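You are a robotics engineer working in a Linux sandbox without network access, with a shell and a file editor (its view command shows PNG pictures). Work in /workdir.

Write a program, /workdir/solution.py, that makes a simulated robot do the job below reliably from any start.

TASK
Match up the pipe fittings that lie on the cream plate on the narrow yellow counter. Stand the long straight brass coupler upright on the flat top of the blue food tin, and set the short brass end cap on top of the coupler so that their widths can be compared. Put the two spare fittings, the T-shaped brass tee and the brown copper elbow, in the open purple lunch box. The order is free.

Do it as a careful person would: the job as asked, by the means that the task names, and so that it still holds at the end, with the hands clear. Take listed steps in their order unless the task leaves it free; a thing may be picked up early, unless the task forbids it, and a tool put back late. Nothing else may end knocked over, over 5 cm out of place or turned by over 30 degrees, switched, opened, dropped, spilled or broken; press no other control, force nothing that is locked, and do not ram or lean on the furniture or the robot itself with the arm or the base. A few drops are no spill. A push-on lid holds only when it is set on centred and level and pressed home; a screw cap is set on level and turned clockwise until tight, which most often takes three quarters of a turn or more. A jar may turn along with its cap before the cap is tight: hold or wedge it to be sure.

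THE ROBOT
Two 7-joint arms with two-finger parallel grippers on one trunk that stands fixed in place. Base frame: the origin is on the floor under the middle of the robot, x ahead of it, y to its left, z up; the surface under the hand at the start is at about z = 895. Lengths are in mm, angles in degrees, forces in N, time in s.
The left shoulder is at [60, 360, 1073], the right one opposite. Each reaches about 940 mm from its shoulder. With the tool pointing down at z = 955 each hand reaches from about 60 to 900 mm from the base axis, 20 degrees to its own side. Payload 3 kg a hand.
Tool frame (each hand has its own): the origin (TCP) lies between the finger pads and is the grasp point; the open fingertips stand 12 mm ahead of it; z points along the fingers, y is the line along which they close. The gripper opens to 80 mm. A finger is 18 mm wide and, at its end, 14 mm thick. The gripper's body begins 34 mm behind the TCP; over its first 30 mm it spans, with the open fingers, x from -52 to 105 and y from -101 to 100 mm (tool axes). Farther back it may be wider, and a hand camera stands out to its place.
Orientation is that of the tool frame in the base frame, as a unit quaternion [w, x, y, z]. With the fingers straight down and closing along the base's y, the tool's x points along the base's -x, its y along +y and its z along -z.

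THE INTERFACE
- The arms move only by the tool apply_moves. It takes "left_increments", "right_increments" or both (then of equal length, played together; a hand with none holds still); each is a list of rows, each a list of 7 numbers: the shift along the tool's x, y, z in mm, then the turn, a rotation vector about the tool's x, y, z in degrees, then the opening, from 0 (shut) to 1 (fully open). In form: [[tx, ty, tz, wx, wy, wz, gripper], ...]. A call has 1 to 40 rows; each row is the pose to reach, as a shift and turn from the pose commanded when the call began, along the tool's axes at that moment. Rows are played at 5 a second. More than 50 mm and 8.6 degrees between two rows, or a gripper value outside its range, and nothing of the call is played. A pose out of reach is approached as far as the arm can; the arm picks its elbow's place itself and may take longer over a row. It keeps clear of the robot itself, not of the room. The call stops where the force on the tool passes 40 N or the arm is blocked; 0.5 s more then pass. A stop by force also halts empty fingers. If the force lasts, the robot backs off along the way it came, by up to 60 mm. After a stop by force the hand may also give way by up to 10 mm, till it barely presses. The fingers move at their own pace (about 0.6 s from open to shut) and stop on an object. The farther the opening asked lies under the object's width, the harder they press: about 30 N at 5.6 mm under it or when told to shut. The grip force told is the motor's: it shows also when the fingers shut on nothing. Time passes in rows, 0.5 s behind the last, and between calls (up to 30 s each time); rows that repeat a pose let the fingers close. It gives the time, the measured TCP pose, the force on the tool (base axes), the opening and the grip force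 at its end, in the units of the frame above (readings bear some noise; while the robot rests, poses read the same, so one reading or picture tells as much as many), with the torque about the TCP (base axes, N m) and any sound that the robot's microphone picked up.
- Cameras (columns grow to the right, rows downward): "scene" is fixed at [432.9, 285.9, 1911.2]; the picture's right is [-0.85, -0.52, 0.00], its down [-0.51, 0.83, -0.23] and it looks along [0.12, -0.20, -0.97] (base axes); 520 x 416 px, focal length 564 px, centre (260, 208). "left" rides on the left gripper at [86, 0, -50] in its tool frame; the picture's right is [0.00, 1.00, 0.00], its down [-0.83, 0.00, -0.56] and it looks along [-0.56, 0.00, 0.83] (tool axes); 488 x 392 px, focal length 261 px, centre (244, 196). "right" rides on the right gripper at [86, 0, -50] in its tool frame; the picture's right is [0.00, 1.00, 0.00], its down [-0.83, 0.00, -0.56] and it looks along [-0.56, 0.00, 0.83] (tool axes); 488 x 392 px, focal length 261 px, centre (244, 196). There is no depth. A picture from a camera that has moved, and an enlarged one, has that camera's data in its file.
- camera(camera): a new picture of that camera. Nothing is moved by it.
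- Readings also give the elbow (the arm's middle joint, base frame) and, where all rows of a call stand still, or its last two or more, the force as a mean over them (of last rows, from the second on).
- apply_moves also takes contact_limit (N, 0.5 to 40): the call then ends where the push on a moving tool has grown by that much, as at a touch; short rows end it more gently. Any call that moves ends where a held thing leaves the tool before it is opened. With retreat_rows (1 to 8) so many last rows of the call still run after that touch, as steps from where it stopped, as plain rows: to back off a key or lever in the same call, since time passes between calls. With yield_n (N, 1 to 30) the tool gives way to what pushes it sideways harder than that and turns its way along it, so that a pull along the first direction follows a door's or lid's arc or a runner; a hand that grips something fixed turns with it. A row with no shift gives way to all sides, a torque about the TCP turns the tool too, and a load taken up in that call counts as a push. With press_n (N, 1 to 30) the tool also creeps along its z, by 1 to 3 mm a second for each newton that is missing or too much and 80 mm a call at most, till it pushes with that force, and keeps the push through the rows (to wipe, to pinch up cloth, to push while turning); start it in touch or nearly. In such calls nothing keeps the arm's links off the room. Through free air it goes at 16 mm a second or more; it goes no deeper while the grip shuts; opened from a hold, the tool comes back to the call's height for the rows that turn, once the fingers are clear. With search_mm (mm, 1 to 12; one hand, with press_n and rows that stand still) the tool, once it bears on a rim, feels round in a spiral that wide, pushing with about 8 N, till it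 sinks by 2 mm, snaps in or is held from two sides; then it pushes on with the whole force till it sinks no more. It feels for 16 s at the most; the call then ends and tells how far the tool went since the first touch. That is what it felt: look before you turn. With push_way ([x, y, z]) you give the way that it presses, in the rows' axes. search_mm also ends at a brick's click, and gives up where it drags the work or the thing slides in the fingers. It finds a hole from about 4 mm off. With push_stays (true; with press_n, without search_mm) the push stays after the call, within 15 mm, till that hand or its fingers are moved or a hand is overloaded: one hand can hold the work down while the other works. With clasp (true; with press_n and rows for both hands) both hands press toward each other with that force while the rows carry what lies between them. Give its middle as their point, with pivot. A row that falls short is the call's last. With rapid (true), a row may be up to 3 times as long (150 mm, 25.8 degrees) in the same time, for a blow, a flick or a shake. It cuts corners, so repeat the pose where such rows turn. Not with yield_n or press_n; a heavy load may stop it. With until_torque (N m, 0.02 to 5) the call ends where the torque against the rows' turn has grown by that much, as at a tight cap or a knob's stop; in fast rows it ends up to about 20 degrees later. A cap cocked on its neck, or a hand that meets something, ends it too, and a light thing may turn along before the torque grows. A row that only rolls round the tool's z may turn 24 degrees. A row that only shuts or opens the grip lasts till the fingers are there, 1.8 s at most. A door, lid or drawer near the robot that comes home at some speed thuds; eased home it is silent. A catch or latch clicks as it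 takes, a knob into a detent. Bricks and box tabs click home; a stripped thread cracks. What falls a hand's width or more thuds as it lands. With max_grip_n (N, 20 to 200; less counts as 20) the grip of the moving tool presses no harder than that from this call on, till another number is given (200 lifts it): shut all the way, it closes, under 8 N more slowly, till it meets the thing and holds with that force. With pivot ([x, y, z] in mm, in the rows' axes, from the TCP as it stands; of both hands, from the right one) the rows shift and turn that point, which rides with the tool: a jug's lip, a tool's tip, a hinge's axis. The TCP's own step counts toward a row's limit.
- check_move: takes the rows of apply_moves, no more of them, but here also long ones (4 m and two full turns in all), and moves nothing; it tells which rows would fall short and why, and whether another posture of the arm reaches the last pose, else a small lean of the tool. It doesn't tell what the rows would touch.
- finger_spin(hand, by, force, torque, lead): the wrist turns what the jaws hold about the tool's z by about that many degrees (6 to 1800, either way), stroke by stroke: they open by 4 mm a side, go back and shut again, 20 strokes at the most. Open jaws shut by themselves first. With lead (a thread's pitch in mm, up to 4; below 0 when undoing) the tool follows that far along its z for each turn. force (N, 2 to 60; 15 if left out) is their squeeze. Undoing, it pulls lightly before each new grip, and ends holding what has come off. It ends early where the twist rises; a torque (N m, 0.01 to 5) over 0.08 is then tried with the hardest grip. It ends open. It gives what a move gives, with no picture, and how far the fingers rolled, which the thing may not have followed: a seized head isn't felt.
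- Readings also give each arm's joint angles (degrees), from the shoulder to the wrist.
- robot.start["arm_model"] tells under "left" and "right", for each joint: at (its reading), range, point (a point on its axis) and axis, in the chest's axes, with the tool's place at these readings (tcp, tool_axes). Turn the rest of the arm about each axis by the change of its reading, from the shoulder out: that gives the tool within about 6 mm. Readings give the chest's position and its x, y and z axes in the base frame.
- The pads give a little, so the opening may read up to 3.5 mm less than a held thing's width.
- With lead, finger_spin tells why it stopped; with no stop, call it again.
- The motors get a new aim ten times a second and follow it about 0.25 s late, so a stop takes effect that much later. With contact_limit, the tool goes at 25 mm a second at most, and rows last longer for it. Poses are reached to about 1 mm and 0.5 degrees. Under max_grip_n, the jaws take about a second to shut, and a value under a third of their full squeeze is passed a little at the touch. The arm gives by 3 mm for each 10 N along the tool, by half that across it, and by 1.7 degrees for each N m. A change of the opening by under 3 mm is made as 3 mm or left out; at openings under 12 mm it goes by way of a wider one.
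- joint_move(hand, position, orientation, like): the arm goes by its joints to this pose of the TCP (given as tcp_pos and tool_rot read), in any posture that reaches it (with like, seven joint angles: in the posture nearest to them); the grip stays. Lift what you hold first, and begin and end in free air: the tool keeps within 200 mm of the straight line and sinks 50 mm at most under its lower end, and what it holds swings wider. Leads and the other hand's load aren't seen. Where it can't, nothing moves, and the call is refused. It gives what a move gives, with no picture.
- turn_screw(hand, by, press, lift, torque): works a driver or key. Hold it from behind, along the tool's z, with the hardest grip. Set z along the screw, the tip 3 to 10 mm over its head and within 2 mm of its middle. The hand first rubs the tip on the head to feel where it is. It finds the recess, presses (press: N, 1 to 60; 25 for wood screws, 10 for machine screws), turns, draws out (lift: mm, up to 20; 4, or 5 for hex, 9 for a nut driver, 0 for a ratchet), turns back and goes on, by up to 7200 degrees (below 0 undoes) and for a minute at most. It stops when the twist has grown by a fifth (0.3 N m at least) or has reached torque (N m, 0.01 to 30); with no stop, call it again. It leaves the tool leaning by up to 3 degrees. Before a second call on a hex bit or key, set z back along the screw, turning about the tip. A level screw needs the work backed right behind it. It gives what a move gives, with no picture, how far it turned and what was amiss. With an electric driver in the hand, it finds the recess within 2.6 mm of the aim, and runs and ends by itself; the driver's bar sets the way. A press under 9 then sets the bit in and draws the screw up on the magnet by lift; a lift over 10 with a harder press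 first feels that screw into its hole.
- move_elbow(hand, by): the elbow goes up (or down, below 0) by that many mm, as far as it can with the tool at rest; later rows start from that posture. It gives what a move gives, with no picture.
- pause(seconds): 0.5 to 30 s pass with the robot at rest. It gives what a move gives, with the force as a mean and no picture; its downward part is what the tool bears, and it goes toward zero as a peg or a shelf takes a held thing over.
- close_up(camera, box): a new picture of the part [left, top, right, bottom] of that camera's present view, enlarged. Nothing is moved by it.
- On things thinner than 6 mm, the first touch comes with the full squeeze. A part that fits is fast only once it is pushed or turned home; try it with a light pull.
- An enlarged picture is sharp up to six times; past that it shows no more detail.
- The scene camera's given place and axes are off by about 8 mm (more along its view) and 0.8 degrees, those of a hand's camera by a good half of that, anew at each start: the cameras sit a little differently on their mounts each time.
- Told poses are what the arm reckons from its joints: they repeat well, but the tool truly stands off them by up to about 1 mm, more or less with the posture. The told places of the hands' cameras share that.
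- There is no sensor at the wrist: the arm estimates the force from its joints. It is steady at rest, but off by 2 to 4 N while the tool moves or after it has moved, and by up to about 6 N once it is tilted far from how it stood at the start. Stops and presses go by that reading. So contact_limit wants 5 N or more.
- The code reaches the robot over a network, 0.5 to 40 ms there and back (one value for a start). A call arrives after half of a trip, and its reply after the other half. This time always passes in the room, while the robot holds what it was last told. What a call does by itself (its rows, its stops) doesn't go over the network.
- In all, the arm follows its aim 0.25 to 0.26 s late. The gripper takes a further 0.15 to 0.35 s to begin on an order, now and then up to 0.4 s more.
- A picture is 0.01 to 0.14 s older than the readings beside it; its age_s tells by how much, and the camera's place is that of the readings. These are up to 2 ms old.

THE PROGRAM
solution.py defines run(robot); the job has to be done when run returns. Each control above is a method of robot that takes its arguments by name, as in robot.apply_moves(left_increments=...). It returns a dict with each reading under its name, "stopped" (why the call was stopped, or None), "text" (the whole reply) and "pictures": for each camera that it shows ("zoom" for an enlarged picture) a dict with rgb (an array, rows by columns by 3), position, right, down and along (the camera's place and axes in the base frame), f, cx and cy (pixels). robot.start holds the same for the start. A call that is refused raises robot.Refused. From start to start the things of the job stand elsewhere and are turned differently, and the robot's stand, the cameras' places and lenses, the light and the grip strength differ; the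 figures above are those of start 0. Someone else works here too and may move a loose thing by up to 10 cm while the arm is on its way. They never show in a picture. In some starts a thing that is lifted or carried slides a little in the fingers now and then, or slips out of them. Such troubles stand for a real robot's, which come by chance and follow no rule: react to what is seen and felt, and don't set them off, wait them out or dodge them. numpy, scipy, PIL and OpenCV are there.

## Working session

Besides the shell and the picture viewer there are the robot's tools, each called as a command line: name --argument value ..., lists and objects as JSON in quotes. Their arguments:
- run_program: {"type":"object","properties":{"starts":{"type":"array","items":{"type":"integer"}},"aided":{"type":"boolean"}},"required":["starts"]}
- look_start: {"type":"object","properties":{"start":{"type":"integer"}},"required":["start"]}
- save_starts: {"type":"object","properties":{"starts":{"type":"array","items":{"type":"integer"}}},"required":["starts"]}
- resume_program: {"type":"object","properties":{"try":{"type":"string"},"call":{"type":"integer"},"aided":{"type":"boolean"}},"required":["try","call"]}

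Start 0 reads:
time: 0.0
left_tcp_pos: [461.3, 256.2, 1169.8]
left_tool_rot: [0.001, 0.001, 1.0, 0.0]
left_force: [0.0, 0.0, 0.0]
left_torque: [0.0, 0.0, 0.0]
left_opening: 80.0
left_grasp_force: 0.0
left_joint angles: [5.0, -26.6, 7.9, 130.8, 3.6, 75.5, 11.1]
left_elbow: [-8.9, 355.1, 1392.2]
right_tcp_pos: [595.3, -125.8, 1262.3]
right_tool_rot: [0.0, 0.0, 1.0, 0.0]
right_force: [0.0, 0.0, 0.0]
right_torque: [0.0, 0.0, 0.0]
right_opening: 80.0
right_grasp_force: 0.2
right_joint angles: [18.9, 5.8, 5.1, 83.0, -0.5, 91.2, 24.0]
right_elbow: [164.9, -315.9, 1378.9]
chest position: [0.0, -0.1, 1073.1]
chest axes: [[1.0, 0.0, 0.0], [0.0, 1.0, 0.0], [0.0, 0.0, 1.0]]
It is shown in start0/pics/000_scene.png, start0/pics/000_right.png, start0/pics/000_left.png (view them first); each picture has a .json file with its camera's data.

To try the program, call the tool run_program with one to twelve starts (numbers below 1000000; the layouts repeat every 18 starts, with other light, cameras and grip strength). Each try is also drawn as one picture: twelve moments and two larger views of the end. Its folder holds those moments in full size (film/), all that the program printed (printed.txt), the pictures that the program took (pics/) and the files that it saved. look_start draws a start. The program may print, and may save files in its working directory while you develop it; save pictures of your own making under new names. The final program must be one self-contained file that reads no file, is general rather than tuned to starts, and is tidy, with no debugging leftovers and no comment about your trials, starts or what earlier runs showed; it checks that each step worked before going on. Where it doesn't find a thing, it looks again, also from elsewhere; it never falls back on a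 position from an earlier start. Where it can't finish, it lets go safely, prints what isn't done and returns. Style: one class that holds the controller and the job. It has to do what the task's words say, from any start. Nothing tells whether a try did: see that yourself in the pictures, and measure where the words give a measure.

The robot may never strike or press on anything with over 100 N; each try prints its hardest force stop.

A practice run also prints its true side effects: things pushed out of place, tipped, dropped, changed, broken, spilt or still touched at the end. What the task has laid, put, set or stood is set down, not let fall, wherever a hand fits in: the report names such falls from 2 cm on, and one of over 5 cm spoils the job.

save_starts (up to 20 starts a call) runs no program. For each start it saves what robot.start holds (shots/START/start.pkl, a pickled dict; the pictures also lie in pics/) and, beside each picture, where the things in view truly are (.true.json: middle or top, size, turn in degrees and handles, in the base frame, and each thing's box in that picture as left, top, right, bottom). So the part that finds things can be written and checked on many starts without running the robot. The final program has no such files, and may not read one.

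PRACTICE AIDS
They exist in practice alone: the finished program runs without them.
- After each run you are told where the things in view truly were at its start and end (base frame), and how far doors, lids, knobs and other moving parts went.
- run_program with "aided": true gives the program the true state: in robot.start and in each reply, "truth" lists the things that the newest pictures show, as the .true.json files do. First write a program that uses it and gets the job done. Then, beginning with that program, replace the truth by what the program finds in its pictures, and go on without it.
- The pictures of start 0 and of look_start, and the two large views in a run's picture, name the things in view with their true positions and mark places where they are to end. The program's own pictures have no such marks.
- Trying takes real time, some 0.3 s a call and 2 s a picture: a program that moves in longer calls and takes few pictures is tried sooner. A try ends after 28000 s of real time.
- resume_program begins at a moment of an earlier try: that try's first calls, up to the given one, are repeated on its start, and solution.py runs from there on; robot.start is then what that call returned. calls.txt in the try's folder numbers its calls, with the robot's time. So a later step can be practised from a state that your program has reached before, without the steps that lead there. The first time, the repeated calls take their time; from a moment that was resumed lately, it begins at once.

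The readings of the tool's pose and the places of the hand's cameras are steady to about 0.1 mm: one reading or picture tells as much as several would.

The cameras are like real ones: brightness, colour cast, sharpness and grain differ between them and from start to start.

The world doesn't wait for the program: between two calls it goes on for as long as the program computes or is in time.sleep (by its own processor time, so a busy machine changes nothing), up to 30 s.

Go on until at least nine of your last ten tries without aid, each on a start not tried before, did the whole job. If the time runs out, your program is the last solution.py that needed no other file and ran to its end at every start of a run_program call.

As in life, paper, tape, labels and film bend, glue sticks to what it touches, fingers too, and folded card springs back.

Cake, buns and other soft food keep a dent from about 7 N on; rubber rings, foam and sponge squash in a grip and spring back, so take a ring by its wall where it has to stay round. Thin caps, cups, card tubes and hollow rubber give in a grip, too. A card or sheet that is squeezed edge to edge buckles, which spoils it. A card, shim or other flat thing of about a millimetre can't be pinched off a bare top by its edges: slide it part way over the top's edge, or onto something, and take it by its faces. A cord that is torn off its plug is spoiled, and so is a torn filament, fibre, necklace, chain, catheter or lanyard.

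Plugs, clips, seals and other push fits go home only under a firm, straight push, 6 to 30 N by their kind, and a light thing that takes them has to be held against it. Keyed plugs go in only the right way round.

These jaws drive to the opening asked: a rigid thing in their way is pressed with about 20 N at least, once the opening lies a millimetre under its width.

```bash
cd /workdir; ls -laR . | head -50; cat start0/pics/*.json; nproc; free -g; python3 -c "import cv2, scipy, numpy; print(cv2.__version__, scipy.__version__, numpy.__version__)"; pip list 2>/dev/null
```

```text
.:
total 16
drwxr-xr-x  4 agent agent 4096 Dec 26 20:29 .
drwxr-xr-x 22 root  root  4096 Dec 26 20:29 ..
drwxr-xr-x  2 agent agent 4096 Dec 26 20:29 pics
drwxr-xr-x  3 agent agent 4096 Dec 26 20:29 start0

./pics:
total 8
drwxr-xr-x 2 agent agent 4096 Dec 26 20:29 .
drwxr-xr-x 4 agent agent 4096 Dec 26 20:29 ..

./start0:
total 12
drwxr-xr-x 3 agent agent 4096 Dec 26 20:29 .
drwxr-xr-x 4 agent agent 4096 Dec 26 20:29 ..
drwxr-xr-x 2 agent agent 4096 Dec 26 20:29 pics

./start0/pics:
total 864
drwxr-xr-x 2 agent agent   4096 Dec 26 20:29 .
drwxr-xr-x 3 agent agent   4096 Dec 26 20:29 ..
-rw-r--r-- 1 agent agent    193 Jan  1  1970 000_left.json
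-rw-r--r-- 1 agent agent 267292 Jan  1  1970 000_left.png
-rw-r--r-- 1 agent agent    196 Jan  1  1970 000_right.json
-rw-r--r-- 1 agent agent 227881 Jan  1  1970 000_right.png
-rw-r--r-- 1 agent agent    197 Jan  1  1970 000_scene.json
-rw-r--r-- 1 agent agent 361439 Jan  1  1970 000_scene.png
{"position": [375.3, 256.1, 1220.0], "right": [0.0032, 1.0, -0.0007], "down": [0.826, -0.0022, 0.5637], "along": [0.5637, -0.0023, -0.826], "f": 261.2, "cx": 244.0, "cy": 196.0, "age_s": 0.096}{"position": [509.7, -125.4, 1313.5], "right": [0.0021, 1.0, -0.0011], "down": [0.8274, -0.0011, 0.5617], "along": [0.5617, -0.0021, -0.8274], "f": 261.2, "cx": 244.0, "cy": 196.0, "age_s": 0.119}{"position": [432.9, 285.9, 1911.2], "right": [-0.8512, -0.5248, 0.0], "down": [-0.5108, 0.8286, -0.2292], "along": [0.1203, -0.1951, -0.9734], "f": 563.7, "cx": 260.0, "cy": 208.0, "age_s": 0.094}2
               total        used        free      shared  buff/cache   available
Mem:               3           0           3           0           0           3
Swap:              0           0           0
4.12.0 1.16.1 2.3.5
```

View /workdir/start0/pics/000_scene.png

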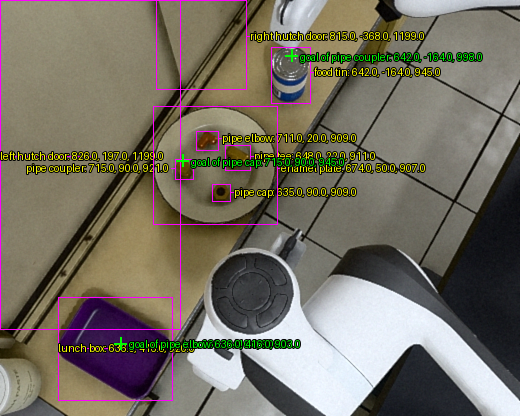

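View /workdir/start0/pics/000_right.png

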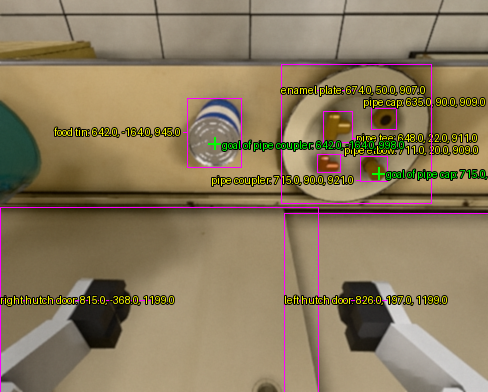

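View /workdir/start0/pics/000_left.png

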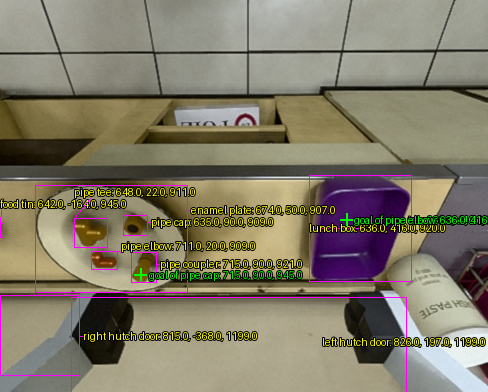

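save_starts --starts '[0,1,2,3,4,5,6,7,8,9,10,11,12,13,14,15,16,17]'

```text
shots/0: start.pkl, pics/000_scene.true.json, pics/000_right.true.json, pics/000_left.true.json
shots/1: start.pkl, pics/000_scene.true.json, pics/000_right.true.json, pics/000_left.true.json
shots/2: start.pkl, pics/000_scene.true.json, pics/000_right.true.json, pics/000_left.true.json
shots/3: start.pkl, pics/000_scene.true.json, pics/000_right.true.json, pics/000_left.true.json
shots/4: start.pkl, pics/000_scene.true.json, pics/000_right.true.json, pics/000_left.true.json
shots/5: start.pkl, pics/000_scene.true.json, pics/000_right.true.json, pics/000_left.true.json
shots/6: start.pkl, pics/000_scene.true.json, pics/000_right.true.json, pics/000_left.true.json
shots/7: start.pkl, pics/000_scene.true.json, pics/000_right.true.json, pics/000_left.true.json
shots/8: start.pkl, pics/000_scene.true.json, pics/000_right.true.json, pics/000_left.true.json
shots/9: start.pkl, pics/000_scene.true.json, pics/000_right.true.json, pics/000_left.true.json
shots/10: start.pkl, pics/000_scene.true.json, pics/000_right.true.json, pics/000_left.true.json
shots/11: start.pkl, pics/000_scene.true.json, pics/000_right.true.json, pics/000_left.true.json
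shots/12: start.pkl, pics/000_scene.true.json, pics/000_right.true.json, pics/000_left.true.json
shots/13: start.pkl, pics/000_scene.true.json, pics/000_right.true.json, pics/000_left.true.json
shots/14: start.pkl, pics/000_scene.true.json, pics/000_right.true.json, pics/000_left.true.json
shots/15: start.pkl, pics/000_scene.true.json, pics/000_right.true.json, pics/000_left.true.json
shots/16: start.pkl, pics/000_scene.true.json, pics/000_right.true.json, pics/000_left.true.json
shots/17: start.pkl, pics/000_scene.true.json, pics/000_right.true.json, pics/000_left.true.json
```

```bash
cd /workdir; ls -R shots/0; cat shots/0/pics/000_scene.true.json; echo; cat shots/0/pics/000_left.true.json; echo; python3 -c "
import pickle
s=pickle.load(open('shots/0/start.pkl','rb'))
for k,v in s.items():
    if k=='pictures':
        for c,p in v.items(): print(c,{a:(b if a!='rgb' else (b.shape,b.dtype)) for a,b in p.items()})
    else: print(k,repr(v))
"
```

```text
shots/0:
pics
start.pkl

shots/0/pics:
000_left.json
000_left.png
000_left.true.json
000_right.json
000_right.png
000_right.true.json
000_scene.json
000_scene.png
000_scene.true.json
{"time_s": 0.0, "things": [{"name": "pipe coupler", "centre": [715.0, 90.0, 921.0], "size": [24.0, 28.0, 42.0], "yaw": 0.0, "tilt": 0, "foot_top_z": [900.0, 942.0], "box": [175, 159, 193, 179]}, {"name": "food tin", "centre": [642.0, -164.0, 945.0], "size": [66.0, 66.0, 100.0], "yaw": 24.0, "tilt": 0, "foot_top_z": [895.0, 995.0], "box": [271, 47, 310, 103]}, {"name": "pipe cap", "centre": [635.0, 90.0, 909.0], "size": [28.0, 32.0, 18.0], "yaw": 2.0, "tilt": 0, "foot_top_z": [900.0, 918.0], "box": [212, 184, 230, 201]}, {"name": "pipe tee", "centre": [648.0, 22.0, 911.0], "size": [48.0, 41.0, 22.0], "yaw": 0.0, "tilt": 0, "foot_top_z": [900.0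, 922.0], "box": [225, 145, 250, 170]}, {"name": "lunch box", "centre": [636.0, 416.0, 920.0], "size": [115.0, 175.0, 48.0], "yaw": 93.0, "tilt": 0, "foot_top_z": [895.0, 944.0], "box": [58, 297, 172, 400]}, {"name": "pipe elbow", "centre": [711.0, 20.0, 909.0], "size": [32.0, 37.0, 18.0], "yaw": 0.0, "tilt": 0, "foot_top_z": [900.0, 918.0], "box": [196, 131, 218, 150]}, {"name": "right hutch door", "centre": [815.0, -368.0, 1199.0], "handles": [[811.0, -100.0, 1210.0]], "moves": "slides", "axis": [0.0, 1.0, 0.0], "now": 0.0, "shut_open": [0.0, 500.0], "box": [156, 0, 246, 89]}, {"name": "left hutch door", "centre": [826.0, 197.0, 1199.0], "handles": [[822.0, 450.0, 1210.0]], "moves": "slides", "axis": [0.0, -1.0, 0.0], "now": 0.0, "shut_open": [0.0, 500.0], "box": [0, 0, 180, 329]}, {"name": "enamel plate", "centre": [674.0, 50.0, 907.0], "size": [230.0, 230.0, 24.0], "yaw": 0.0, "tilt": 0, "foot_top_z": [895.0, 919.0], "box": [153, 106, 277, 224]}]}
{"time_s": 0.0, "things": [{"name": "pipe coupler", "centre": [715.0, 90.0, 921.0], "size": [24.0, 28.0, 42.0], "yaw": 0.0, "tilt": 0, "foot_top_z": [900.0, 942.0], "box": [131, 252, 156, 282]}, {"name": "food tin", "centre": [642.0, -164.0, 945.0], "size": [66.0, 66.0, 100.0], "yaw": 24.0, "tilt": 0, "foot_top_z": [895.0, 995.0], "box": [0, 223, 3, 237]}, {"name": "pipe cap", "centre": [635.0, 90.0, 909.0], "size": [28.0, 32.0, 18.0], "yaw": 2.0, "tilt": 0, "foot_top_z": [900.0, 918.0], "box": [123, 215, 147, 235]}, {"name": "pipe tee", "centre": [648.0, 22.0, 911.0], "size": [48.0, 41.0, 22.0], "yaw": 0.0, "tilt": 0, "foot_top_z": [900.0, 922.0], "box": [74, 218, 107, 247]}, {"name": "lunch box", "centre": [636.0, 416.0, 920.0], "size": [115.0, 175.0, 48.0], "yaw": 93.0, "tilt": 0, "foot_top_z": [895.0, 944.0], "box": [309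, 175, 411, 281]}, {"name": "pipe elbow", "centre": [711.0, 20.0, 909.0], "size": [32.0, 37.0, 18.0], "yaw": 0.0, "tilt": 0, "foot_top_z": [900.0, 918.0], "box": [91, 251, 117, 269]}, {"name": "right hutch door", "centre": [815.0, -368.0, 1199.0], "handles": [[811.0, -100.0, 1210.0]], "moves": "slides", "axis": [0.0, 1.0, 0.0], "now": 0.0, "shut_open": [0.0, 500.0], "box": [0, 295, 79, 375]}, {"name": "left hutch door", "centre": [826.0, 197.0, 1199.0], "handles": [[822.0, 450.0, 1210.0]], "moves": "slides", "axis": [0.0, -1.0, 0.0], "now": 0.0, "shut_open": [0.0, 500.0], "box": [71, 297, 406, 392]}, {"name": "enamel plate", "centre": [674.0, 50.0, 907.0], "size": [230.0, 230.0, 24.0], "yaw": 0.0, "tilt": 0, "foot_top_z": [895.0, 919.0], "box": [35, 185, 187, 292]}]}
stopped None
text 'time: 0.0\nleft_tcp_pos: [461.3, 256.2, 1169.8]\nleft_tool_rot: [0.001, 0.001, 1.0, 0.0]\nleft_force: [0.0, 0.0, 0.0]\nleft_torque: [0.0, 0.0, 0.0]\nleft_opening: 80.0\nleft_grasp_force: 0.0\nleft_joint angles: [5.0, -26.6, 7.9, 130.8, 3.6, 75.5, 11.1]\nleft_elbow: [-8.9, 355.1, 1392.2]\nright_tcp_pos: [595.3, -125.8, 1262.3]\nright_tool_rot: [0.0, 0.0, 1.0, 0.0]\nright_force: [0.0, 0.0, 0.0]\nright_torque: [0.0, 0.0, 0.0]\nright_opening: 80.0\nright_grasp_force: 0.2\nright_joint angles: [18.9, 5.8, 5.1, 83.0, -0.5, 91.2, 24.0]\nright_elbow: [164.9, -315.9, 1378.9]\nchest position: [0.0, -0.1, 1073.1]\nchest axes: [[1.0, 0.0, 0.0], [0.0, 1.0, 0.0], [0.0, 0.0, 1.0]]'
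time 0.0
left_tcp_pos [461.3, 256.2, 1169.8]
left_tool_rot [0.001, 0.001, 1.0, 0.0]
left_force [0.0, 0.0, 0.0]
left_torque [0.0, 0.0, 0.0]
left_opening 80.0
left_grasp_force 0.0
left_joint angles [5.0, -26.6, 7.9, 130.8, 3.6, 75.5, 11.1]
left_elbow [-8.9, 355.1, 1392.2]
right_tcp_pos [595.3, -125.8, 1262.3]
right_tool_rot [0.0, 0.0, 1.0, 0.0]
right_force [0.0, 0.0, 0.0]
right_torque [0.0, 0.0, 0.0]
right_opening 80.0
right_grasp_force 0.2
right_joint angles [18.9, 5.8, 5.1, 83.0, -0.5, 91.2, 24.0]
right_elbow [164.9, -315.9, 1378.9]
chest position [0.0, -0.1, 1073.1]
chest axes [[1.0, 0.0, 0.0], [0.0, 1.0, 0.0], [0.0, 0.0, 1.0]]
scene {'position': array([ 432.9,  285.9, 1911.2]), 'right': array([-0.8512, -0.5248,  0.    ]), 'down': array([-0.5108,  0.8286, -0.2292]), 'along': array([ 0.1203, -0.1951, -0.9734]), 'f': 563.7, 'cx': 260.0, 'cy': 208.0, 'age_s': 0.094, 'rgb': ((416, 520, 3), dtype('uint8'))}
right {'position': array([ 509.7, -125.4, 1313.5]), 'right': array([ 0.0021,  1.    , -0.0011]), 'down': array([ 0.8274, -0.0011,  0.5617]), 'along': array([ 0.5617, -0.0021, -0.8274]), 'f': 261.2, 'cx': 244.0, 'cy': 196.0, 'age_s': 0.119, 'rgb': ((392, 488, 3), dtype('uint8'))}
left {'position': array([ 375.3,  256.1, 1220. ]), 'right': array([ 3.2e-03,  1.0e+00, -7.0e-04]), 'down': array([ 0.826 , -0.0022,  0.5637]), 'along': array([ 0.5637, -0.0023, -0.826 ]), 'f': 261.2, 'cx': 244.0, 'cy': 196.0, 'age_s': 0.096, 'rgb': ((392, 488, 3), dtype('uint8'))}
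arm_model {'left': {'at': [5.03, -26.64, 7.92, 130.81, 3.61, 75.52, 11.15], 'range': [[-164.0, 164.0], [-99.0, 99.0], [-164.0, 164.0], [6.0, 174.0], [-164.0, 164.0], [-33.0, 179.0], [-209.0, 119.0]], 'point': [[60.0, 360.0, 0.0], [60.0, 360.0, 0.0], [-81.1, 372.4, 282.5], [-9.4, 354.7, 319.1], [374.5, 273.3, 303.6], [374.5, 273.3, 303.6], [461.1, 256.2, 196.8]], 'axis': [[0.0, 0.0, -1.0], [0.0877, 0.9961, 0.0], [0.4466, -0.0393, -0.8939], [0.2095, 0.9759, 0.0618], [-0.9503, 0.1883, 0.248], [0.1946, 0.9809, 0.0008], [-0.0022, -0.0004, 1.0]], 'slides': [False, False, False, False, False, False, False], 'tcp': [461.3, 256.2, 96.8], 'tool_axes': [[-1.0, 0.0013, -0.0022], [0.0013, 1.0, 0.0004], [0.0022, 0.0004, -1.0]]}, 'right': {'at': [18.94, 5.82, 5.07, 83.04, -0.51, 91.18, 23.99], 'range': [[-164.0, 164.0], [-99.0, 99.0], [-164.0, 164.0], [6.0, 174.0], [-164.0, 164.0], [-33.0, 179.0], [-209.0, 119.0]], 'point': [[60.0, -360.0, 0.0], [60.0, -360.0, 0.0], [90.3, -349.6, 314.4], [165.3, -316.2, 306.0], [514.9, -161.5, 396.3], [514.9, -161.5, 396.3], [595.2, -125.7, 289.3]], 'axis': [[0.0, 0.0, 1.0], [-0.3246, 0.9458, 0.0], [0.096, 0.0329, 0.9948], [-0.4065, 0.9136, 0.009], [0.9135, 0.4063, 0.0203], [-0.4064, 0.9137, 0.0001], [-0.0003, 0.0, -1.0]], 'slides': [False, False, False, False, False, False, False], 'tcp': [595.2, -125.7, 189.3], 'tool_axes': [[-1.0, 0.0002, 0.0003], [0.0002, 1.0, 0.0], [-0.0003, 0.0, -1.0]]}}
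```

```bash
cd /workdir; cat > summ.py <<'E'
import pickle,json,sys,glob
for i in map(int,sys.argv[1:]):
    s=pickle.load(open(f'shots/{i}/start.pkl','rb'))
    T={}
    for c in ['scene','left','right']:
        for t in json.load(open(f'shots/{i}/pics/000_{c}.true.json'))['things']:
            T.setdefault(t['name'],t).setdefault('cams','');T[t['name']]['cams']+=c[0]
    print('---',i,'L',s['left_tcp_pos'],s['left_tool_rot'],'R',s['right_tcp_pos'],s['right_tool_rot'],'chest',s['chest position'],'scene',s['pictures']['scene']['position'],s['pictures']['scene']['f'], s['pictures']['left']['f'],s['pictures']['right']['f'])
    for n in sorted(T):
        t=T[n]; print('   ',n,t.get('centre'),t.get('size'),t.get('yaw'),t.get('tilt'),t.get('foot_top_z'),t['cams'])
E
python3 summ.py $(seq 0 17)
```

```text
--- 0 L [461.3, 256.2, 1169.8] [0.001, 0.001, 1.0, 0.0] R [595.3, -125.8, 1262.3] [0.0, 0.0, 1.0, 0.0] chest [0.0, -0.1, 1073.1] scene [ 432.9  285.9 1911.2] 563.7 261.2 261.2
    enamel plate [674.0, 50.0, 907.0] [230.0, 230.0, 24.0] 0.0 0 [895.0, 919.0] slr
    food tin [642.0, -164.0, 945.0] [66.0, 66.0, 100.0] 24.0 0 [895.0, 995.0] slr
    left hutch door [826.0, 197.0, 1199.0] None None None None slr
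    lunch box [636.0, 416.0, 920.0] [115.0, 175.0, 48.0] 93.0 0 [895.0, 944.0] slr
    pipe cap [635.0, 90.0, 909.0] [28.0, 32.0, 18.0] 2.0 0 [900.0, 918.0] slr
    pipe coupler [715.0, 90.0, 921.0] [24.0, 28.0, 42.0] 0.0 0 [900.0, 942.0] slr
    pipe elbow [711.0, 20.0, 909.0] [32.0, 37.0, 18.0] 0.0 0 [900.0, 918.0] slr
    pipe tee [648.0, 22.0, 911.0] [48.0, 41.0, 22.0] 0.0 0 [900.0, 922.0] slr
    right hutch door [815.0, -368.0, 1199.0] None None None None slr
--- 1 L [481.9, 192.7, 1220.6] [0.0, -0.001, 1.0, 0.0] R [450.9, -270.7, 1161.4] [-0.001, 0.0, 1.0, 0.0] chest [0.1, 0.1, 1073.0] scene [ 591.2  -88.1 1930.8] 401.0 261.2 261.2
    enamel plate [674.0, -50.0, 907.0] [230.0, 230.0, 24.0] 0.0 0 [895.0, 919.0] slr
    food tin [736.0, -274.0, 945.0] [66.0, 66.0, 100.0] 135.0 0 [895.0, 995.0] slr
    left hutch door [826.0, 97.0, 1199.0] None None None None slr
    lunch box [682.0, 259.0, 919.0] [115.0, 175.0, 48.0] -20.0 0 [895.0, 943.0] slr
    pipe cap [635.0, -10.0, 909.0] [28.0, 32.0, 18.0] 2.0 0 [900.0, 918.0] slr
    pipe coupler [715.0, -10.0, 921.0] [24.0, 28.0, 42.0] 0.0 0 [900.0, 942.0] slr
    pipe elbow [711.0, -80.0, 909.0] [32.0, 37.0, 18.0] 0.0 0 [900.0, 918.0] slr
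    pipe tee [648.0, -78.0, 911.0] [48.0, 41.0, 22.0] 0.0 0 [900.0, 922.0] slr
    right hutch door [815.0, -468.0, 1199.0] None None None None slr
--- 2 L [615.0, 214.8, 1211.8] [0.0, 0.0, 1.0, 0.0] R [597.2, -260.3, 1208.3] [0.0, 0.0, 1.0, 0.0] chest [-0.1, -0.3, 1073.0] scene [ 789.  -218.7 2291.8] 571.5 261.2 261.2
    dish paste tub [755.0, 462.0, 968.0] [98.0, 98.0, 146.0] -70.0 0 [895.0, 1040.0] slr
    dish soap bottle [835.0, 488.0, 1026.0] [66.0, 66.0, 262.0] 0.0 0 [895.0, 1157.0] slr
    enamel plate [674.0, -50.0, 907.0] [230.0, 230.0, 24.0] 0.0 0 [895.0, 919.0] slr
    food tin [635.0, -362.0, 945.0] [66.0, 66.0, 100.0] -2.0 0 [895.0, 995.0] slr
    left hutch door [826.0, 97.0, 1199.0] None None None None slr
    lunch box [689.0, 287.0, 919.0] [115.0, 175.0, 48.0] -85.0 0 [895.0, 943.0] slr
    pipe cap [635.0, -10.0, 909.0] [28.0, 32.0, 18.0] 2.0 0 [900.0, 918.0] slr
    pipe coupler [715.0, -10.0, 921.0] [24.0, 28.0, 42.0] 0.0 0 [900.0, 942.0] slr
    pipe elbow [711.0, -80.0, 909.0] [32.0, 37.0, 18.0] 0.0 0 [900.0, 918.0] slr
    pipe tee [648.0, -78.0, 911.0] [48.0, 41.0, 22.0] 0.0 0 [900.0, 922.0] slr
    right hutch door [815.0, -468.0, 1199.0] None None None None slr
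    shelf cloth [851.0, -174.0, 1506.0] None None None None slr
    water carboy [674.0, -665.0, 1110.0] [196.0, 196.0, 430.0] -75.0 0 [895.0, 1325.0] slr
--- 3 L [512.0, 189.0, 1233.2] [0.0, -0.001, 1.0, 0.0] R [614.1, -265.1, 1198.3] [0.0, 0.0, 1.0, 0.0] chest [-0.0, -0.1, 1073.1] scene [ 605.1  146.6 1896.3] 421.0 261.2 261.2
    enamel plate [724.0, -50.0, 907.0] [230.0, 230.0, 24.0] 0.0 0 [895.0, 919.0] slr
    food tin [739.0, -266.0, 945.0] [66.0, 66.0, 100.0] 13.0 0 [895.0, 995.0] slr
    left hutch door [876.0, 97.0, 1199.0] None None None None slr
    lunch box [690.0, 222.0, 919.0] [115.0, 175.0, 48.0] -17.0 0 [895.0, 943.0] slr
    pipe cap [685.0, -10.0, 909.0] [28.0, 32.0, 18.0] 2.0 0 [900.0, 918.0] slr
    pipe coupler [765.0, -10.0, 921.0] [24.0, 28.0, 42.0] 0.0 0 [900.0, 942.0] slr
    pipe elbow [761.0, -80.0, 909.0] [32.0, 37.0, 18.0] 0.0 0 [900.0, 918.0] slr
    pipe tee [698.0, -78.0, 911.0] [48.0, 41.0, 22.0] 0.0 0 [900.0, 922.0] slr
    right hutch door [865.0, -468.0, 1199.0] None None None None slr
    shelf cloth [901.0, -174.0, 1506.0] None None None None slr
    water carboy [724.0, -665.0, 1110.0] [196.0, 196.0, 430.0] -75.0 0 [895.0, 1325.0] slr
--- 4 L [524.0, 132.4, 1245.6] [0.0, 0.0, 1.0, 0.0] R [567.8, -259.1, 1233.4] [0.0, 0.0, 1.0, 0.0] chest [-0.0, -0.1, 1073.2] scene [ 823.8 -364.3 2268.8] 571.5 261.2 261.2
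    enamel plate [674.0, -50.0, 907.0] [230.0, 230.0, 24.0] 0.0 0 [895.0, 919.0] slr
    food tin [663.0, -381.0, 945.0] [66.0, 66.0, 100.0] 123.0 0 [895.0, 995.0] slr
    left hutch door [826.0, 97.0, 1199.0] None None None None slr
    lunch box [658.0, 279.0, 919.0] [115.0, 175.0, 48.0] -37.0 0 [895.0, 943.0] slr
    pipe cap [635.0, -10.0, 909.0] [28.0, 32.0, 18.0] 2.0 0 [900.0, 918.0] slr
    pipe coupler [715.0, -10.0, 921.0] [24.0, 28.0, 42.0] 0.0 0 [900.0, 942.0] slr
    pipe elbow [711.0, -80.0, 909.0] [32.0, 37.0, 18.0] 0.0 0 [900.0, 918.0] slr
    pipe tee [648.0, -78.0, 911.0] [48.0, 41.0, 22.0] 0.0 0 [900.0, 922.0] slr
    right hutch door [815.0, -468.0, 1199.0] None None None None slr
    shelf cloth [851.0, -174.0, 1506.0] None None None None slr
--- 5 L [556.2, 219.6, 1187.9] [0.0, 0.0, 1.0, 0.0] R [482.6, -190.8, 1157.8] [0.0, 0.0, 1.0, 0.0] chest [0.2, -0.2, 1073.0] scene [ 553.4  -90.  1952.3] 447.5 261.2 261.2
    dish paste tub [755.0, 462.0, 968.0] [98.0, 98.0, 146.0] -70.0 0 [895.0, 1040.0] slr
    dish soap bottle [835.0, 488.0, 1026.0] [66.0, 66.0, 262.0] 0.0 0 [895.0, 1157.0] slr
    enamel plate [674.0, -50.0, 907.0] [230.0, 230.0, 24.0] 0.0 0 [895.0, 919.0] slr
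    food tin [601.0, -301.0, 945.0] [66.0, 66.0, 100.0] 52.0 0 [895.0, 995.0] slr
    left hutch door [826.0, 97.0, 1199.0] None None None None slr
    lunch box [657.0, 253.0, 919.0] [115.0, 175.0, 48.0] 151.0 0 [895.0, 943.0] slr
    pipe cap [635.0, -10.0, 909.0] [28.0, 32.0, 18.0] 2.0 0 [900.0, 918.0] slr
    pipe coupler [715.0, -10.0, 921.0] [24.0, 28.0, 42.0] 0.0 0 [900.0, 942.0] slr
    pipe elbow [711.0, -80.0, 909.0] [32.0, 37.0, 18.0] 0.0 0 [900.0, 918.0] slr
    pipe tee [648.0, -78.0, 911.0] [48.0, 41.0, 22.0] 0.0 0 [900.0, 922.0] slr
    right hutch door [815.0, -468.0, 1199.0] None None None None slr
--- 6 L [475.4, 230.9, 1250.1] [0.0, 0.0, 1.0, 0.0] R [653.8, -222.5, 1210.0] [0.0, 0.0, 1.0, 0.0] chest [-0.0, -0.1, 1073.1] scene [ 507.9  195.5 1938.7] 414.7 261.2 261.2
    enamel plate [624.0, 50.0, 907.0] [230.0, 230.0, 24.0] 0.0 0 [895.0, 919.0] slr
    food tin [693.0, -203.0, 945.0] [66.0, 66.0, 100.0] 87.0 0 [895.0, 995.0] slr
    left hutch door [776.0, 197.0, 1199.0] None None None None slr
    lunch box [633.0, 386.0, 919.0] [115.0, 175.0, 48.0] -178.0 0 [895.0, 943.0] slr
    pipe cap [585.0, 90.0, 909.0] [28.0, 32.0, 18.0] 2.0 0 [900.0, 918.0] slr
    pipe coupler [665.0, 90.0, 921.0] [24.0, 28.0, 42.0] 0.0 0 [900.0, 942.0] slr
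    pipe elbow [661.0, 20.0, 909.0] [32.0, 37.0, 18.0] 0.0 0 [900.0, 918.0] slr
    pipe tee [598.0, 22.0, 911.0] [48.0, 41.0, 22.0] 0.0 0 [900.0, 922.0] slr
    right hutch door [765.0, -368.0, 1199.0] None None None None slr
    shelf cloth [801.0, -74.0, 1506.0] None None None None slr
    water carboy [624.0, -565.0, 1110.0] [196.0, 196.0, 430.0] -75.0 0 [895.0, 1325.0] slr
--- 7 L [510.8, 252.3, 1229.2] [0.0, 0.0, 1.0, 0.0] R [525.2, -227.0, 1226.0] [-0.001, 0.0, 1.0, 0.001] chest [0.1, -0.1, 1073.1] scene [ 537.2  176.1 1917.6] 431.5 261.2 261.2
    dish paste tub [755.0, 512.0, 968.0] [98.0, 98.0, 146.0] -70.0 0 [895.0, 1040.0] slr
    enamel plate [674.0, 0.0, 907.0] [230.0, 230.0, 24.0] 0.0 0 [895.0, 919.0] slr
    food tin [590.0, -171.0, 946.0] [66.0, 66.0, 100.0] 89.0 1 [895.0, 996.0] slr
    left hutch door [826.0, 147.0, 1199.0] None None None None slr
    lunch box [698.0, 281.0, 919.0] [115.0, 175.0, 48.0] 173.0 0 [895.0, 943.0] slr
    pipe cap [635.0, 40.0, 909.0] [28.0, 32.0, 18.0] 2.0 0 [900.0, 918.0] slr
    pipe coupler [715.0, 40.0, 921.0] [24.0, 28.0, 42.0] 0.0 0 [900.0, 942.0] slr
    pipe elbow [711.0, -30.0, 909.0] [32.0, 37.0, 18.0] 0.0 0 [900.0, 918.0] slr
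    pipe tee [648.0, -28.0, 911.0] [48.0, 41.0, 22.0] 0.0 0 [900.0, 922.0] slr
    right hutch door [815.0, -418.0, 1199.0] None None None None slr
    shelf cloth [851.0, -124.0, 1506.0] None None None None slr
    water carboy [674.0, -615.0, 1110.0] [196.0, 196.0, 430.0] -75.0 0 [895.0, 1325.0] slr
--- 8 L [494.4, 278.2, 1222.4] [-0.001, 0.0, 1.0, 0.002] R [530.6, -233.4, 1160.1] [0.0, 0.0, 1.0, 0.0] chest [0.0, -0.1, 1073.0] scene [ 666.1 -266.7 2205.2] 571.5 261.2 261.2
    dish paste tub [705.0, 512.0, 968.0] [98.0, 98.0, 146.0] -70.0 0 [895.0, 1040.0] slr
    dish soap bottle [785.0, 538.0, 1026.0] [66.0, 66.0, 262.0] 0.0 0 [895.0, 1157.0] slr
    enamel plate [624.0, 0.0, 907.0] [230.0, 230.0, 24.0] 0.0 0 [895.0, 919.0] slr
    food tin [633.0, -226.0, 945.0] [66.0, 66.0, 100.0] 179.0 0 [895.0, 995.0] slr
    left hutch door [776.0, 147.0, 1199.0] None None None None slr
    lunch box [604.0, 245.0, 919.0] [115.0, 175.0, 48.0] 154.0 0 [895.0, 943.0] slr
    pipe cap [585.0, 40.0, 909.0] [28.0, 32.0, 18.0] 2.0 0 [900.0, 918.0] slr
    pipe coupler [665.0, 40.0, 921.0] [24.0, 28.0, 42.0] 0.0 0 [900.0, 942.0] slr
    pipe elbow [661.0, -30.0, 909.0] [32.0, 37.0, 18.0] 0.0 0 [900.0, 918.0] slr
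    pipe tee [598.0, -28.0, 911.0] [48.0, 41.0, 22.0] 0.0 0 [900.0, 922.0] slr
    right hutch door [765.0, -418.0, 1199.0] None None None None slr
    water carboy [624.0, -615.0, 1110.0] [196.0, 196.0, 430.0] -75.0 0 [895.0, 1325.0] slr
--- 9 L [586.6, 211.1, 1183.2] [0.0, 0.0, 1.0, 0.0] R [525.7, -186.2, 1251.4] [0.0, 0.0, 1.0, 0.0] chest [-0.0, 0.0, 1073.0] scene [ 782.8  275.8 1895.3] 382.4 261.2 261.2
    dish paste tub [755.0, 512.0, 968.0] [98.0, 98.0, 146.0] -70.0 0 [895.0, 1040.0] slr
    dish soap bottle [835.0, 538.0, 1026.0] [66.0, 66.0, 262.0] 0.0 0 [895.0, 1157.0] slr
    enamel plate [674.0, 0.0, 907.0] [230.0, 230.0, 24.0] 0.0 0 [895.0, 919.0] slr
    food tin [708.0, -269.0, 945.0] [66.0, 66.0, 100.0] 121.0 0 [895.0, 995.0] slr
    left hutch door [826.0, 147.0, 1199.0] None None None None slr
    lunch box [654.0, 298.0, 919.0] [115.0, 175.0, 48.0] 37.0 0 [895.0, 943.0] slr
    pipe cap [635.0, 40.0, 909.0] [28.0, 32.0, 18.0] 2.0 0 [900.0, 918.0] slr
    pipe coupler [715.0, 40.0, 921.0] [24.0, 28.0, 42.0] 0.0 0 [900.0, 942.0] slr
    pipe elbow [711.0, -30.0, 909.0] [32.0, 37.0, 18.0] 0.0 0 [900.0, 918.0] slr
    pipe tee [648.0, -28.0, 911.0] [48.0, 41.0, 22.0] 0.0 0 [900.0, 922.0] slr
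    right hutch door [815.0, -418.0, 1199.0] None None None None slr
    shelf cloth [851.0, -124.0, 1506.0] None None None None slr
--- 10 L [496.6, 257.0, 1189.3] [0.0, 0.0, 1.0, 0.0] R [608.5, -232.8, 1179.4] [0.0, 0.0, 1.0, 0.0] chest [-0.1, 0.0, 1073.0] scene [ 570.3  262.6 1914.3] 429.6 261.2 261.2
    enamel plate [674.0, 50.0, 907.0] [230.0, 230.0, 24.0] 0.0 0 [895.0, 919.0] slr
    food tin [739.0, -140.0, 945.0] [66.0, 66.0, 100.0] 54.0 0 [895.0, 995.0] slr
    left hutch door [826.0, 197.0, 1199.0] None None None None slr
    lunch box [658.0, 341.0, 920.0] [115.0, 175.0, 48.0] 58.0 0 [895.0, 944.0] slr
    pipe cap [635.0, 90.0, 909.0] [28.0, 32.0, 18.0] 2.0 0 [900.0, 918.0] slr
    pipe coupler [715.0, 90.0, 921.0] [24.0, 28.0, 42.0] 0.0 0 [900.0, 942.0] slr
    pipe elbow [711.0, 20.0, 909.0] [32.0, 37.0, 18.0] 0.0 0 [900.0, 918.0] slr
    pipe tee [648.0, 22.0, 911.0] [48.0, 41.0, 22.0] 0.0 0 [900.0, 922.0] slr
    right hutch door [815.0, -368.0, 1199.0] None None None None slr
    shelf cloth [851.0, -74.0, 1506.0] None None None None slr
    water carboy [674.0, -565.0, 1110.0] [196.0, 196.0, 430.0] -75.0 0 [895.0, 1325.0] slr
--- 11 L [519.9, 167.7, 1193.1] [0.0, 0.0, 1.0, 0.0] R [531.1, -274.4, 1261.2] [0.0, 0.002, 1.0, 0.001] chest [0.1, 0.1, 1073.0] scene [ 706.8 -148.  1912. ] 414.4 261.2 261.2
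    enamel plate [674.0, 0.0, 907.0] [230.0, 230.0, 24.0] 0.0 0 [895.0, 919.0] slr
    food tin [690.0, -324.0, 945.0] [66.0, 66.0, 100.0] 145.0 0 [895.0, 995.0] slr
    left hutch door [826.0, 147.0, 1199.0] None None None None slr
    lunch box [649.0, 218.0, 920.0] [115.0, 175.0, 48.0] -77.0 0 [895.0, 944.0] slr
    pipe cap [635.0, 40.0, 909.0] [28.0, 32.0, 18.0] 2.0 0 [900.0, 918.0] slr
    pipe coupler [715.0, 40.0, 921.0] [24.0, 28.0, 42.0] 0.0 0 [900.0, 942.0] slr
    pipe elbow [711.0, -30.0, 909.0] [32.0, 37.0, 18.0] 0.0 0 [900.0, 918.0] slr
    pipe tee [648.0, -28.0, 911.0] [48.0, 41.0, 22.0] 0.0 0 [900.0, 922.0] slr
    right hutch door [815.0, -418.0, 1199.0] None None None None slr
    shelf cloth [851.0, -124.0, 1506.0] None None None None slr
    water carboy [674.0, -615.0, 1110.0] [196.0, 196.0, 430.0] -75.0 0 [895.0, 1325.0] slr
--- 12 L [587.1, 243.3, 1154.7] [-0.001, 0.0, 1.0, 0.0] R [612.2, -201.0, 1205.9] [0.0, 0.0, 1.0, -0.001] chest [0.2, -0.2, 1073.1] scene [ 709.9  349.  1867.8] 383.3 261.2 261.2
    dish paste tub [755.0, 512.0, 968.0] [98.0, 98.0, 146.0] -70.0 0 [895.0, 1040.0] slr
    dish soap bottle [835.0, 538.0, 1026.0] [66.0, 66.0, 262.0] 0.0 0 [895.0, 1157.0] slr
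    enamel plate [674.0, 0.0, 907.0] [230.0, 230.0, 24.0] 0.0 0 [895.0, 919.0] slr
    food tin [679.0, -237.0, 945.0] [66.0, 66.0, 100.0] 144.0 0 [895.0, 995.0] slr
    left hutch door [826.0, 147.0, 1199.0] None None None None slr
    lunch box [720.0, 277.0, 919.0] [115.0, 175.0, 48.0] -5.0 0 [895.0, 943.0] slr
    pipe cap [635.0, 40.0, 909.0] [28.0, 32.0, 18.0] 2.0 0 [900.0, 918.0] slr
    pipe coupler [715.0, 40.0, 921.0] [24.0, 28.0, 42.0] 0.0 0 [900.0, 942.0] slr
    pipe elbow [711.0, -30.0, 909.0] [32.0, 37.0, 18.0] 0.0 0 [900.0, 918.0] slr
    pipe tee [648.0, -28.0, 911.0] [48.0, 41.0, 22.0] 0.0 0 [900.0, 922.0] slr
    right hutch door [815.0, -418.0, 1199.0] None None None None slr
    shelf cloth [851.0, -124.0, 1506.0] None None None None slr
    water carboy [674.0, -615.0, 1110.0] [196.0, 196.0, 430.0] -75.0 0 [895.0, 1325.0] slr
--- 13 L [527.5, 274.6, 1181.0] [0.0, 0.0, 1.0, 0.0] R [626.2, -229.6, 1213.6] [0.0, 0.0, 1.0, 0.0] chest [-0.1, -0.2, 1072.9] scene [ 719.5  195.2 1892.4] 371.5 261.2 261.2
    dish paste tub [805.0, 512.0, 968.0] [98.0, 98.0, 146.0] -70.0 0 [895.0, 1040.0] slr
    enamel plate [724.0, 0.0, 907.0] [230.0, 230.0, 24.0] 0.0 0 [895.0, 919.0] slr
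    food tin [704.0, -223.0, 945.0] [66.0, 66.0, 100.0] -109.0 0 [895.0, 995.0] slr
    left hutch door [876.0, 147.0, 1199.0] None None None None slr
    lunch box [685.0, 261.0, 920.0] [115.0, 175.0, 48.0] -31.0 0 [895.0, 944.0] slr
    pipe cap [685.0, 40.0, 909.0] [28.0, 32.0, 18.0] 2.0 0 [900.0, 918.0] slr
    pipe coupler [765.0, 40.0, 921.0] [24.0, 28.0, 42.0] 0.0 0 [900.0, 942.0] slr
    pipe elbow [761.0, -30.0, 909.0] [32.0, 37.0, 18.0] 0.0 0 [900.0, 918.0] slr
    pipe tee [698.0, -28.0, 911.0] [48.0, 41.0, 22.0] 0.0 0 [900.0, 922.0] slr
    right hutch door [865.0, -418.0, 1199.0] None None None None slr
    shelf cloth [901.0, -124.0, 1506.0] None None None None slr
    water carboy [724.0, -615.0, 1110.0] [196.0, 196.0, 430.0] -75.0 0 [895.0, 1325.0] slr
--- 14 L [469.0, 124.6, 1236.1] [0.001, 0.001, 1.0, -0.001] R [596.3, -303.4, 1220.4] [0.001, -0.001, 1.0, -0.001] chest [-0.0, -0.0, 1073.2] scene [ 577.8  252.  2247.5] 553.8 261.2 261.2
    enamel plate [624.0, -50.0, 907.0] [230.0, 230.0, 24.0] 0.0 0 [895.0, 919.0] slr
    food tin [627.0, -331.0, 945.0] [66.0, 66.0, 100.0] -37.0 0 [895.0, 995.0] slr
    left hutch door [776.0, 97.0, 1199.0] None None None None slr
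    lunch box [586.0, 236.0, 919.0] [115.0, 175.0, 48.0] -3.0 0 [895.0, 943.0] slr
    pipe cap [585.0, -10.0, 909.0] [28.0, 32.0, 18.0] 2.0 0 [900.0, 918.0] slr
    pipe coupler [665.0, -10.0, 921.0] [24.0, 28.0, 42.0] 0.0 0 [900.0, 942.0] slr
    pipe elbow [661.0, -80.0, 909.0] [32.0, 37.0, 18.0] 0.0 0 [900.0, 918.0] slr
    pipe tee [598.0, -78.0, 911.0] [48.0, 41.0, 22.0] 0.0 0 [900.0, 922.0] slr
    right hutch door [765.0, -468.0, 1199.0] None None None None slr
    rolled apron [856.0, -186.0, 1546.0] [170.0, 105.0, 60.0] 3.0 13 [1495.0, 1597.0] slr
    shelf cloth [801.0, -174.0, 1506.0] None None None None slr
    water carboy [624.0, -665.0, 1110.0] [196.0, 196.0, 430.0] -75.0 0 [895.0, 1325.0] slr
--- 15 L [481.2, 265.8, 1249.4] [-0.001, 0.0, 1.0, -0.001] R [589.5, -253.3, 1183.3] [0.0, 0.0, 1.0, 0.0] chest [0.0, 0.0, 1072.9] scene [ 706.    82.8 1921.3] 486.4 261.2 261.2
    enamel plate [724.0, 50.0, 907.0] [230.0, 230.0, 24.0] 0.0 0 [895.0, 919.0] slr
    food tin [735.0, -171.0, 945.0] [66.0, 66.0, 100.0] 4.0 0 [895.0, 995.0] slr
    left hutch door [876.0, 197.0, 1199.0] None None None None slr
    lunch box [716.0, 288.0, 919.0] [115.0, 175.0, 48.0] 56.0 0 [895.0, 943.0] slr
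    pipe cap [685.0, 90.0, 909.0] [28.0, 32.0, 18.0] 2.0 0 [900.0, 918.0] slr
    pipe coupler [765.0, 90.0, 921.0] [24.0, 28.0, 42.0] 0.0 0 [900.0, 942.0] slr
    pipe elbow [761.0, 20.0, 909.0] [32.0, 37.0, 18.0] 0.0 0 [900.0, 918.0] slr
    pipe tee [698.0, 22.0, 911.0] [48.0, 41.0, 22.0] 0.0 0 [900.0, 922.0] slr
    right hutch door [865.0, -368.0, 1199.0] None None None None slr
    water carboy [724.0, -565.0, 1110.0] [196.0, 196.0, 430.0] -75.0 0 [895.0, 1325.0] slr
--- 16 L [493.4, 162.1, 1208.1] [0.0, 0.0, 1.0, 0.0] R [560.2, -266.2, 1215.7] [0.0, 0.0, 1.0, 0.0] chest [-0.1, 0.2, 1073.1] scene [ 499.5  174.  1897.8] 513.4 261.2 261.2
    enamel plate [724.0, 0.0, 907.0] [230.0, 230.0, 24.0] 0.0 0 [895.0, 919.0] slr
    food tin [696.0, -324.0, 945.0] [66.0, 66.0, 100.0] 1.0 0 [895.0, 995.0] slr
    left hutch door [876.0, 147.0, 1199.0] None None None None slr
    lunch box [667.0, 246.0, 920.0] [115.0, 175.0, 48.0] 8.0 1 [895.0, 944.0] slr
    pipe cap [685.0, 40.0, 909.0] [28.0, 32.0, 18.0] 2.0 0 [900.0, 918.0] slr
    pipe coupler [765.0, 40.0, 921.0] [24.0, 28.0, 42.0] 0.0 0 [900.0, 942.0] slr
    pipe elbow [761.0, -30.0, 909.0] [32.0, 37.0, 18.0] 0.0 0 [900.0, 918.0] slr
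    pipe tee [698.0, -28.0, 911.0] [48.0, 41.0, 22.0] 0.0 0 [900.0, 922.0] slr
    right hutch door [865.0, -418.0, 1199.0] None None None None slr
    water carboy [724.0, -615.0, 1110.0] [196.0, 196.0, 430.0] -75.0 0 [895.0, 1325.0] slr
--- 17 L [585.6, 296.9, 1251.2] [0.0, 0.001, 1.0, -0.001] R [602.1, -180.3, 1243.3] [0.0, 0.0, 1.0, 0.0] chest [-0.1, -0.2, 1072.9] scene [ 253.4   20.4 1870.4] 571.5 261.2 261.2
    dish paste tub [755.0, 562.0, 968.0] [98.0, 98.0, 146.0] -70.0 0 [895.0, 1040.0] slr
    enamel plate [674.0, 50.0, 907.0] [230.0, 230.0, 24.0] 0.0 0 [895.0, 919.0] slr
    food tin [608.0, -214.0, 945.0] [66.0, 66.0, 100.0] 20.0 0 [895.0, 995.0] slr
    left hutch door [826.0, 197.0, 1199.0] None None None None slr
    lunch box [670.0, 281.0, 919.0] [115.0, 175.0, 48.0] 168.0 0 [895.0, 943.0] slr
    pipe cap [635.0, 90.0, 909.0] [28.0, 32.0, 18.0] 2.0 0 [900.0, 918.0] slr
    pipe coupler [715.0, 90.0, 921.0] [24.0, 28.0, 42.0] 0.0 0 [900.0, 942.0] slr
    pipe elbow [711.0, 20.0, 909.0] [32.0, 37.0, 18.0] 0.0 0 [900.0, 918.0] slr
    pipe tee [648.0, 22.0, 911.0] [48.0, 41.0, 22.0] 0.0 0 [900.0, 922.0] slr
    right hutch door [815.0, -368.0, 1199.0] None None None None slr
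    water carboy [674.0, -565.0, 1110.0] [196.0, 196.0, 430.0] -75.0 0 [895.0, 1325.0] slr
```

```bash
cd /workdir; cat > mont.py <<'E'
import pickle,sys,numpy as np,cv2
def m(ids,cam,out,cols=3):
    ims=[]
    for i in ids:
        s=pickle.load(open(f'shots/{i}/start.pkl','rb'))
        im=s['pictures'][cam]['rgb'][:,:,::-1].copy()
        cv2.putText(im,str(i),(5,25),0,0.9,(0,255,255),2)
        ims.append(im)
    while len(ims)%cols: ims.append(ims[0]*0)
    cv2.imwrite(out,np.vstack([np.hstack(ims[k:k+cols]) for k in range(0,len(ims),cols)]))
if __name__=='__main__':
    m(range(9),'scene','pics/m_s0.png');m(range(9,18),'scene','pics/m_s1.png')
    m(range(9),'left','pics/m_l0.png');m(range(9),'right','pics/m_r0.png')
E
python3 mont.py
```

```text
(no output)
```

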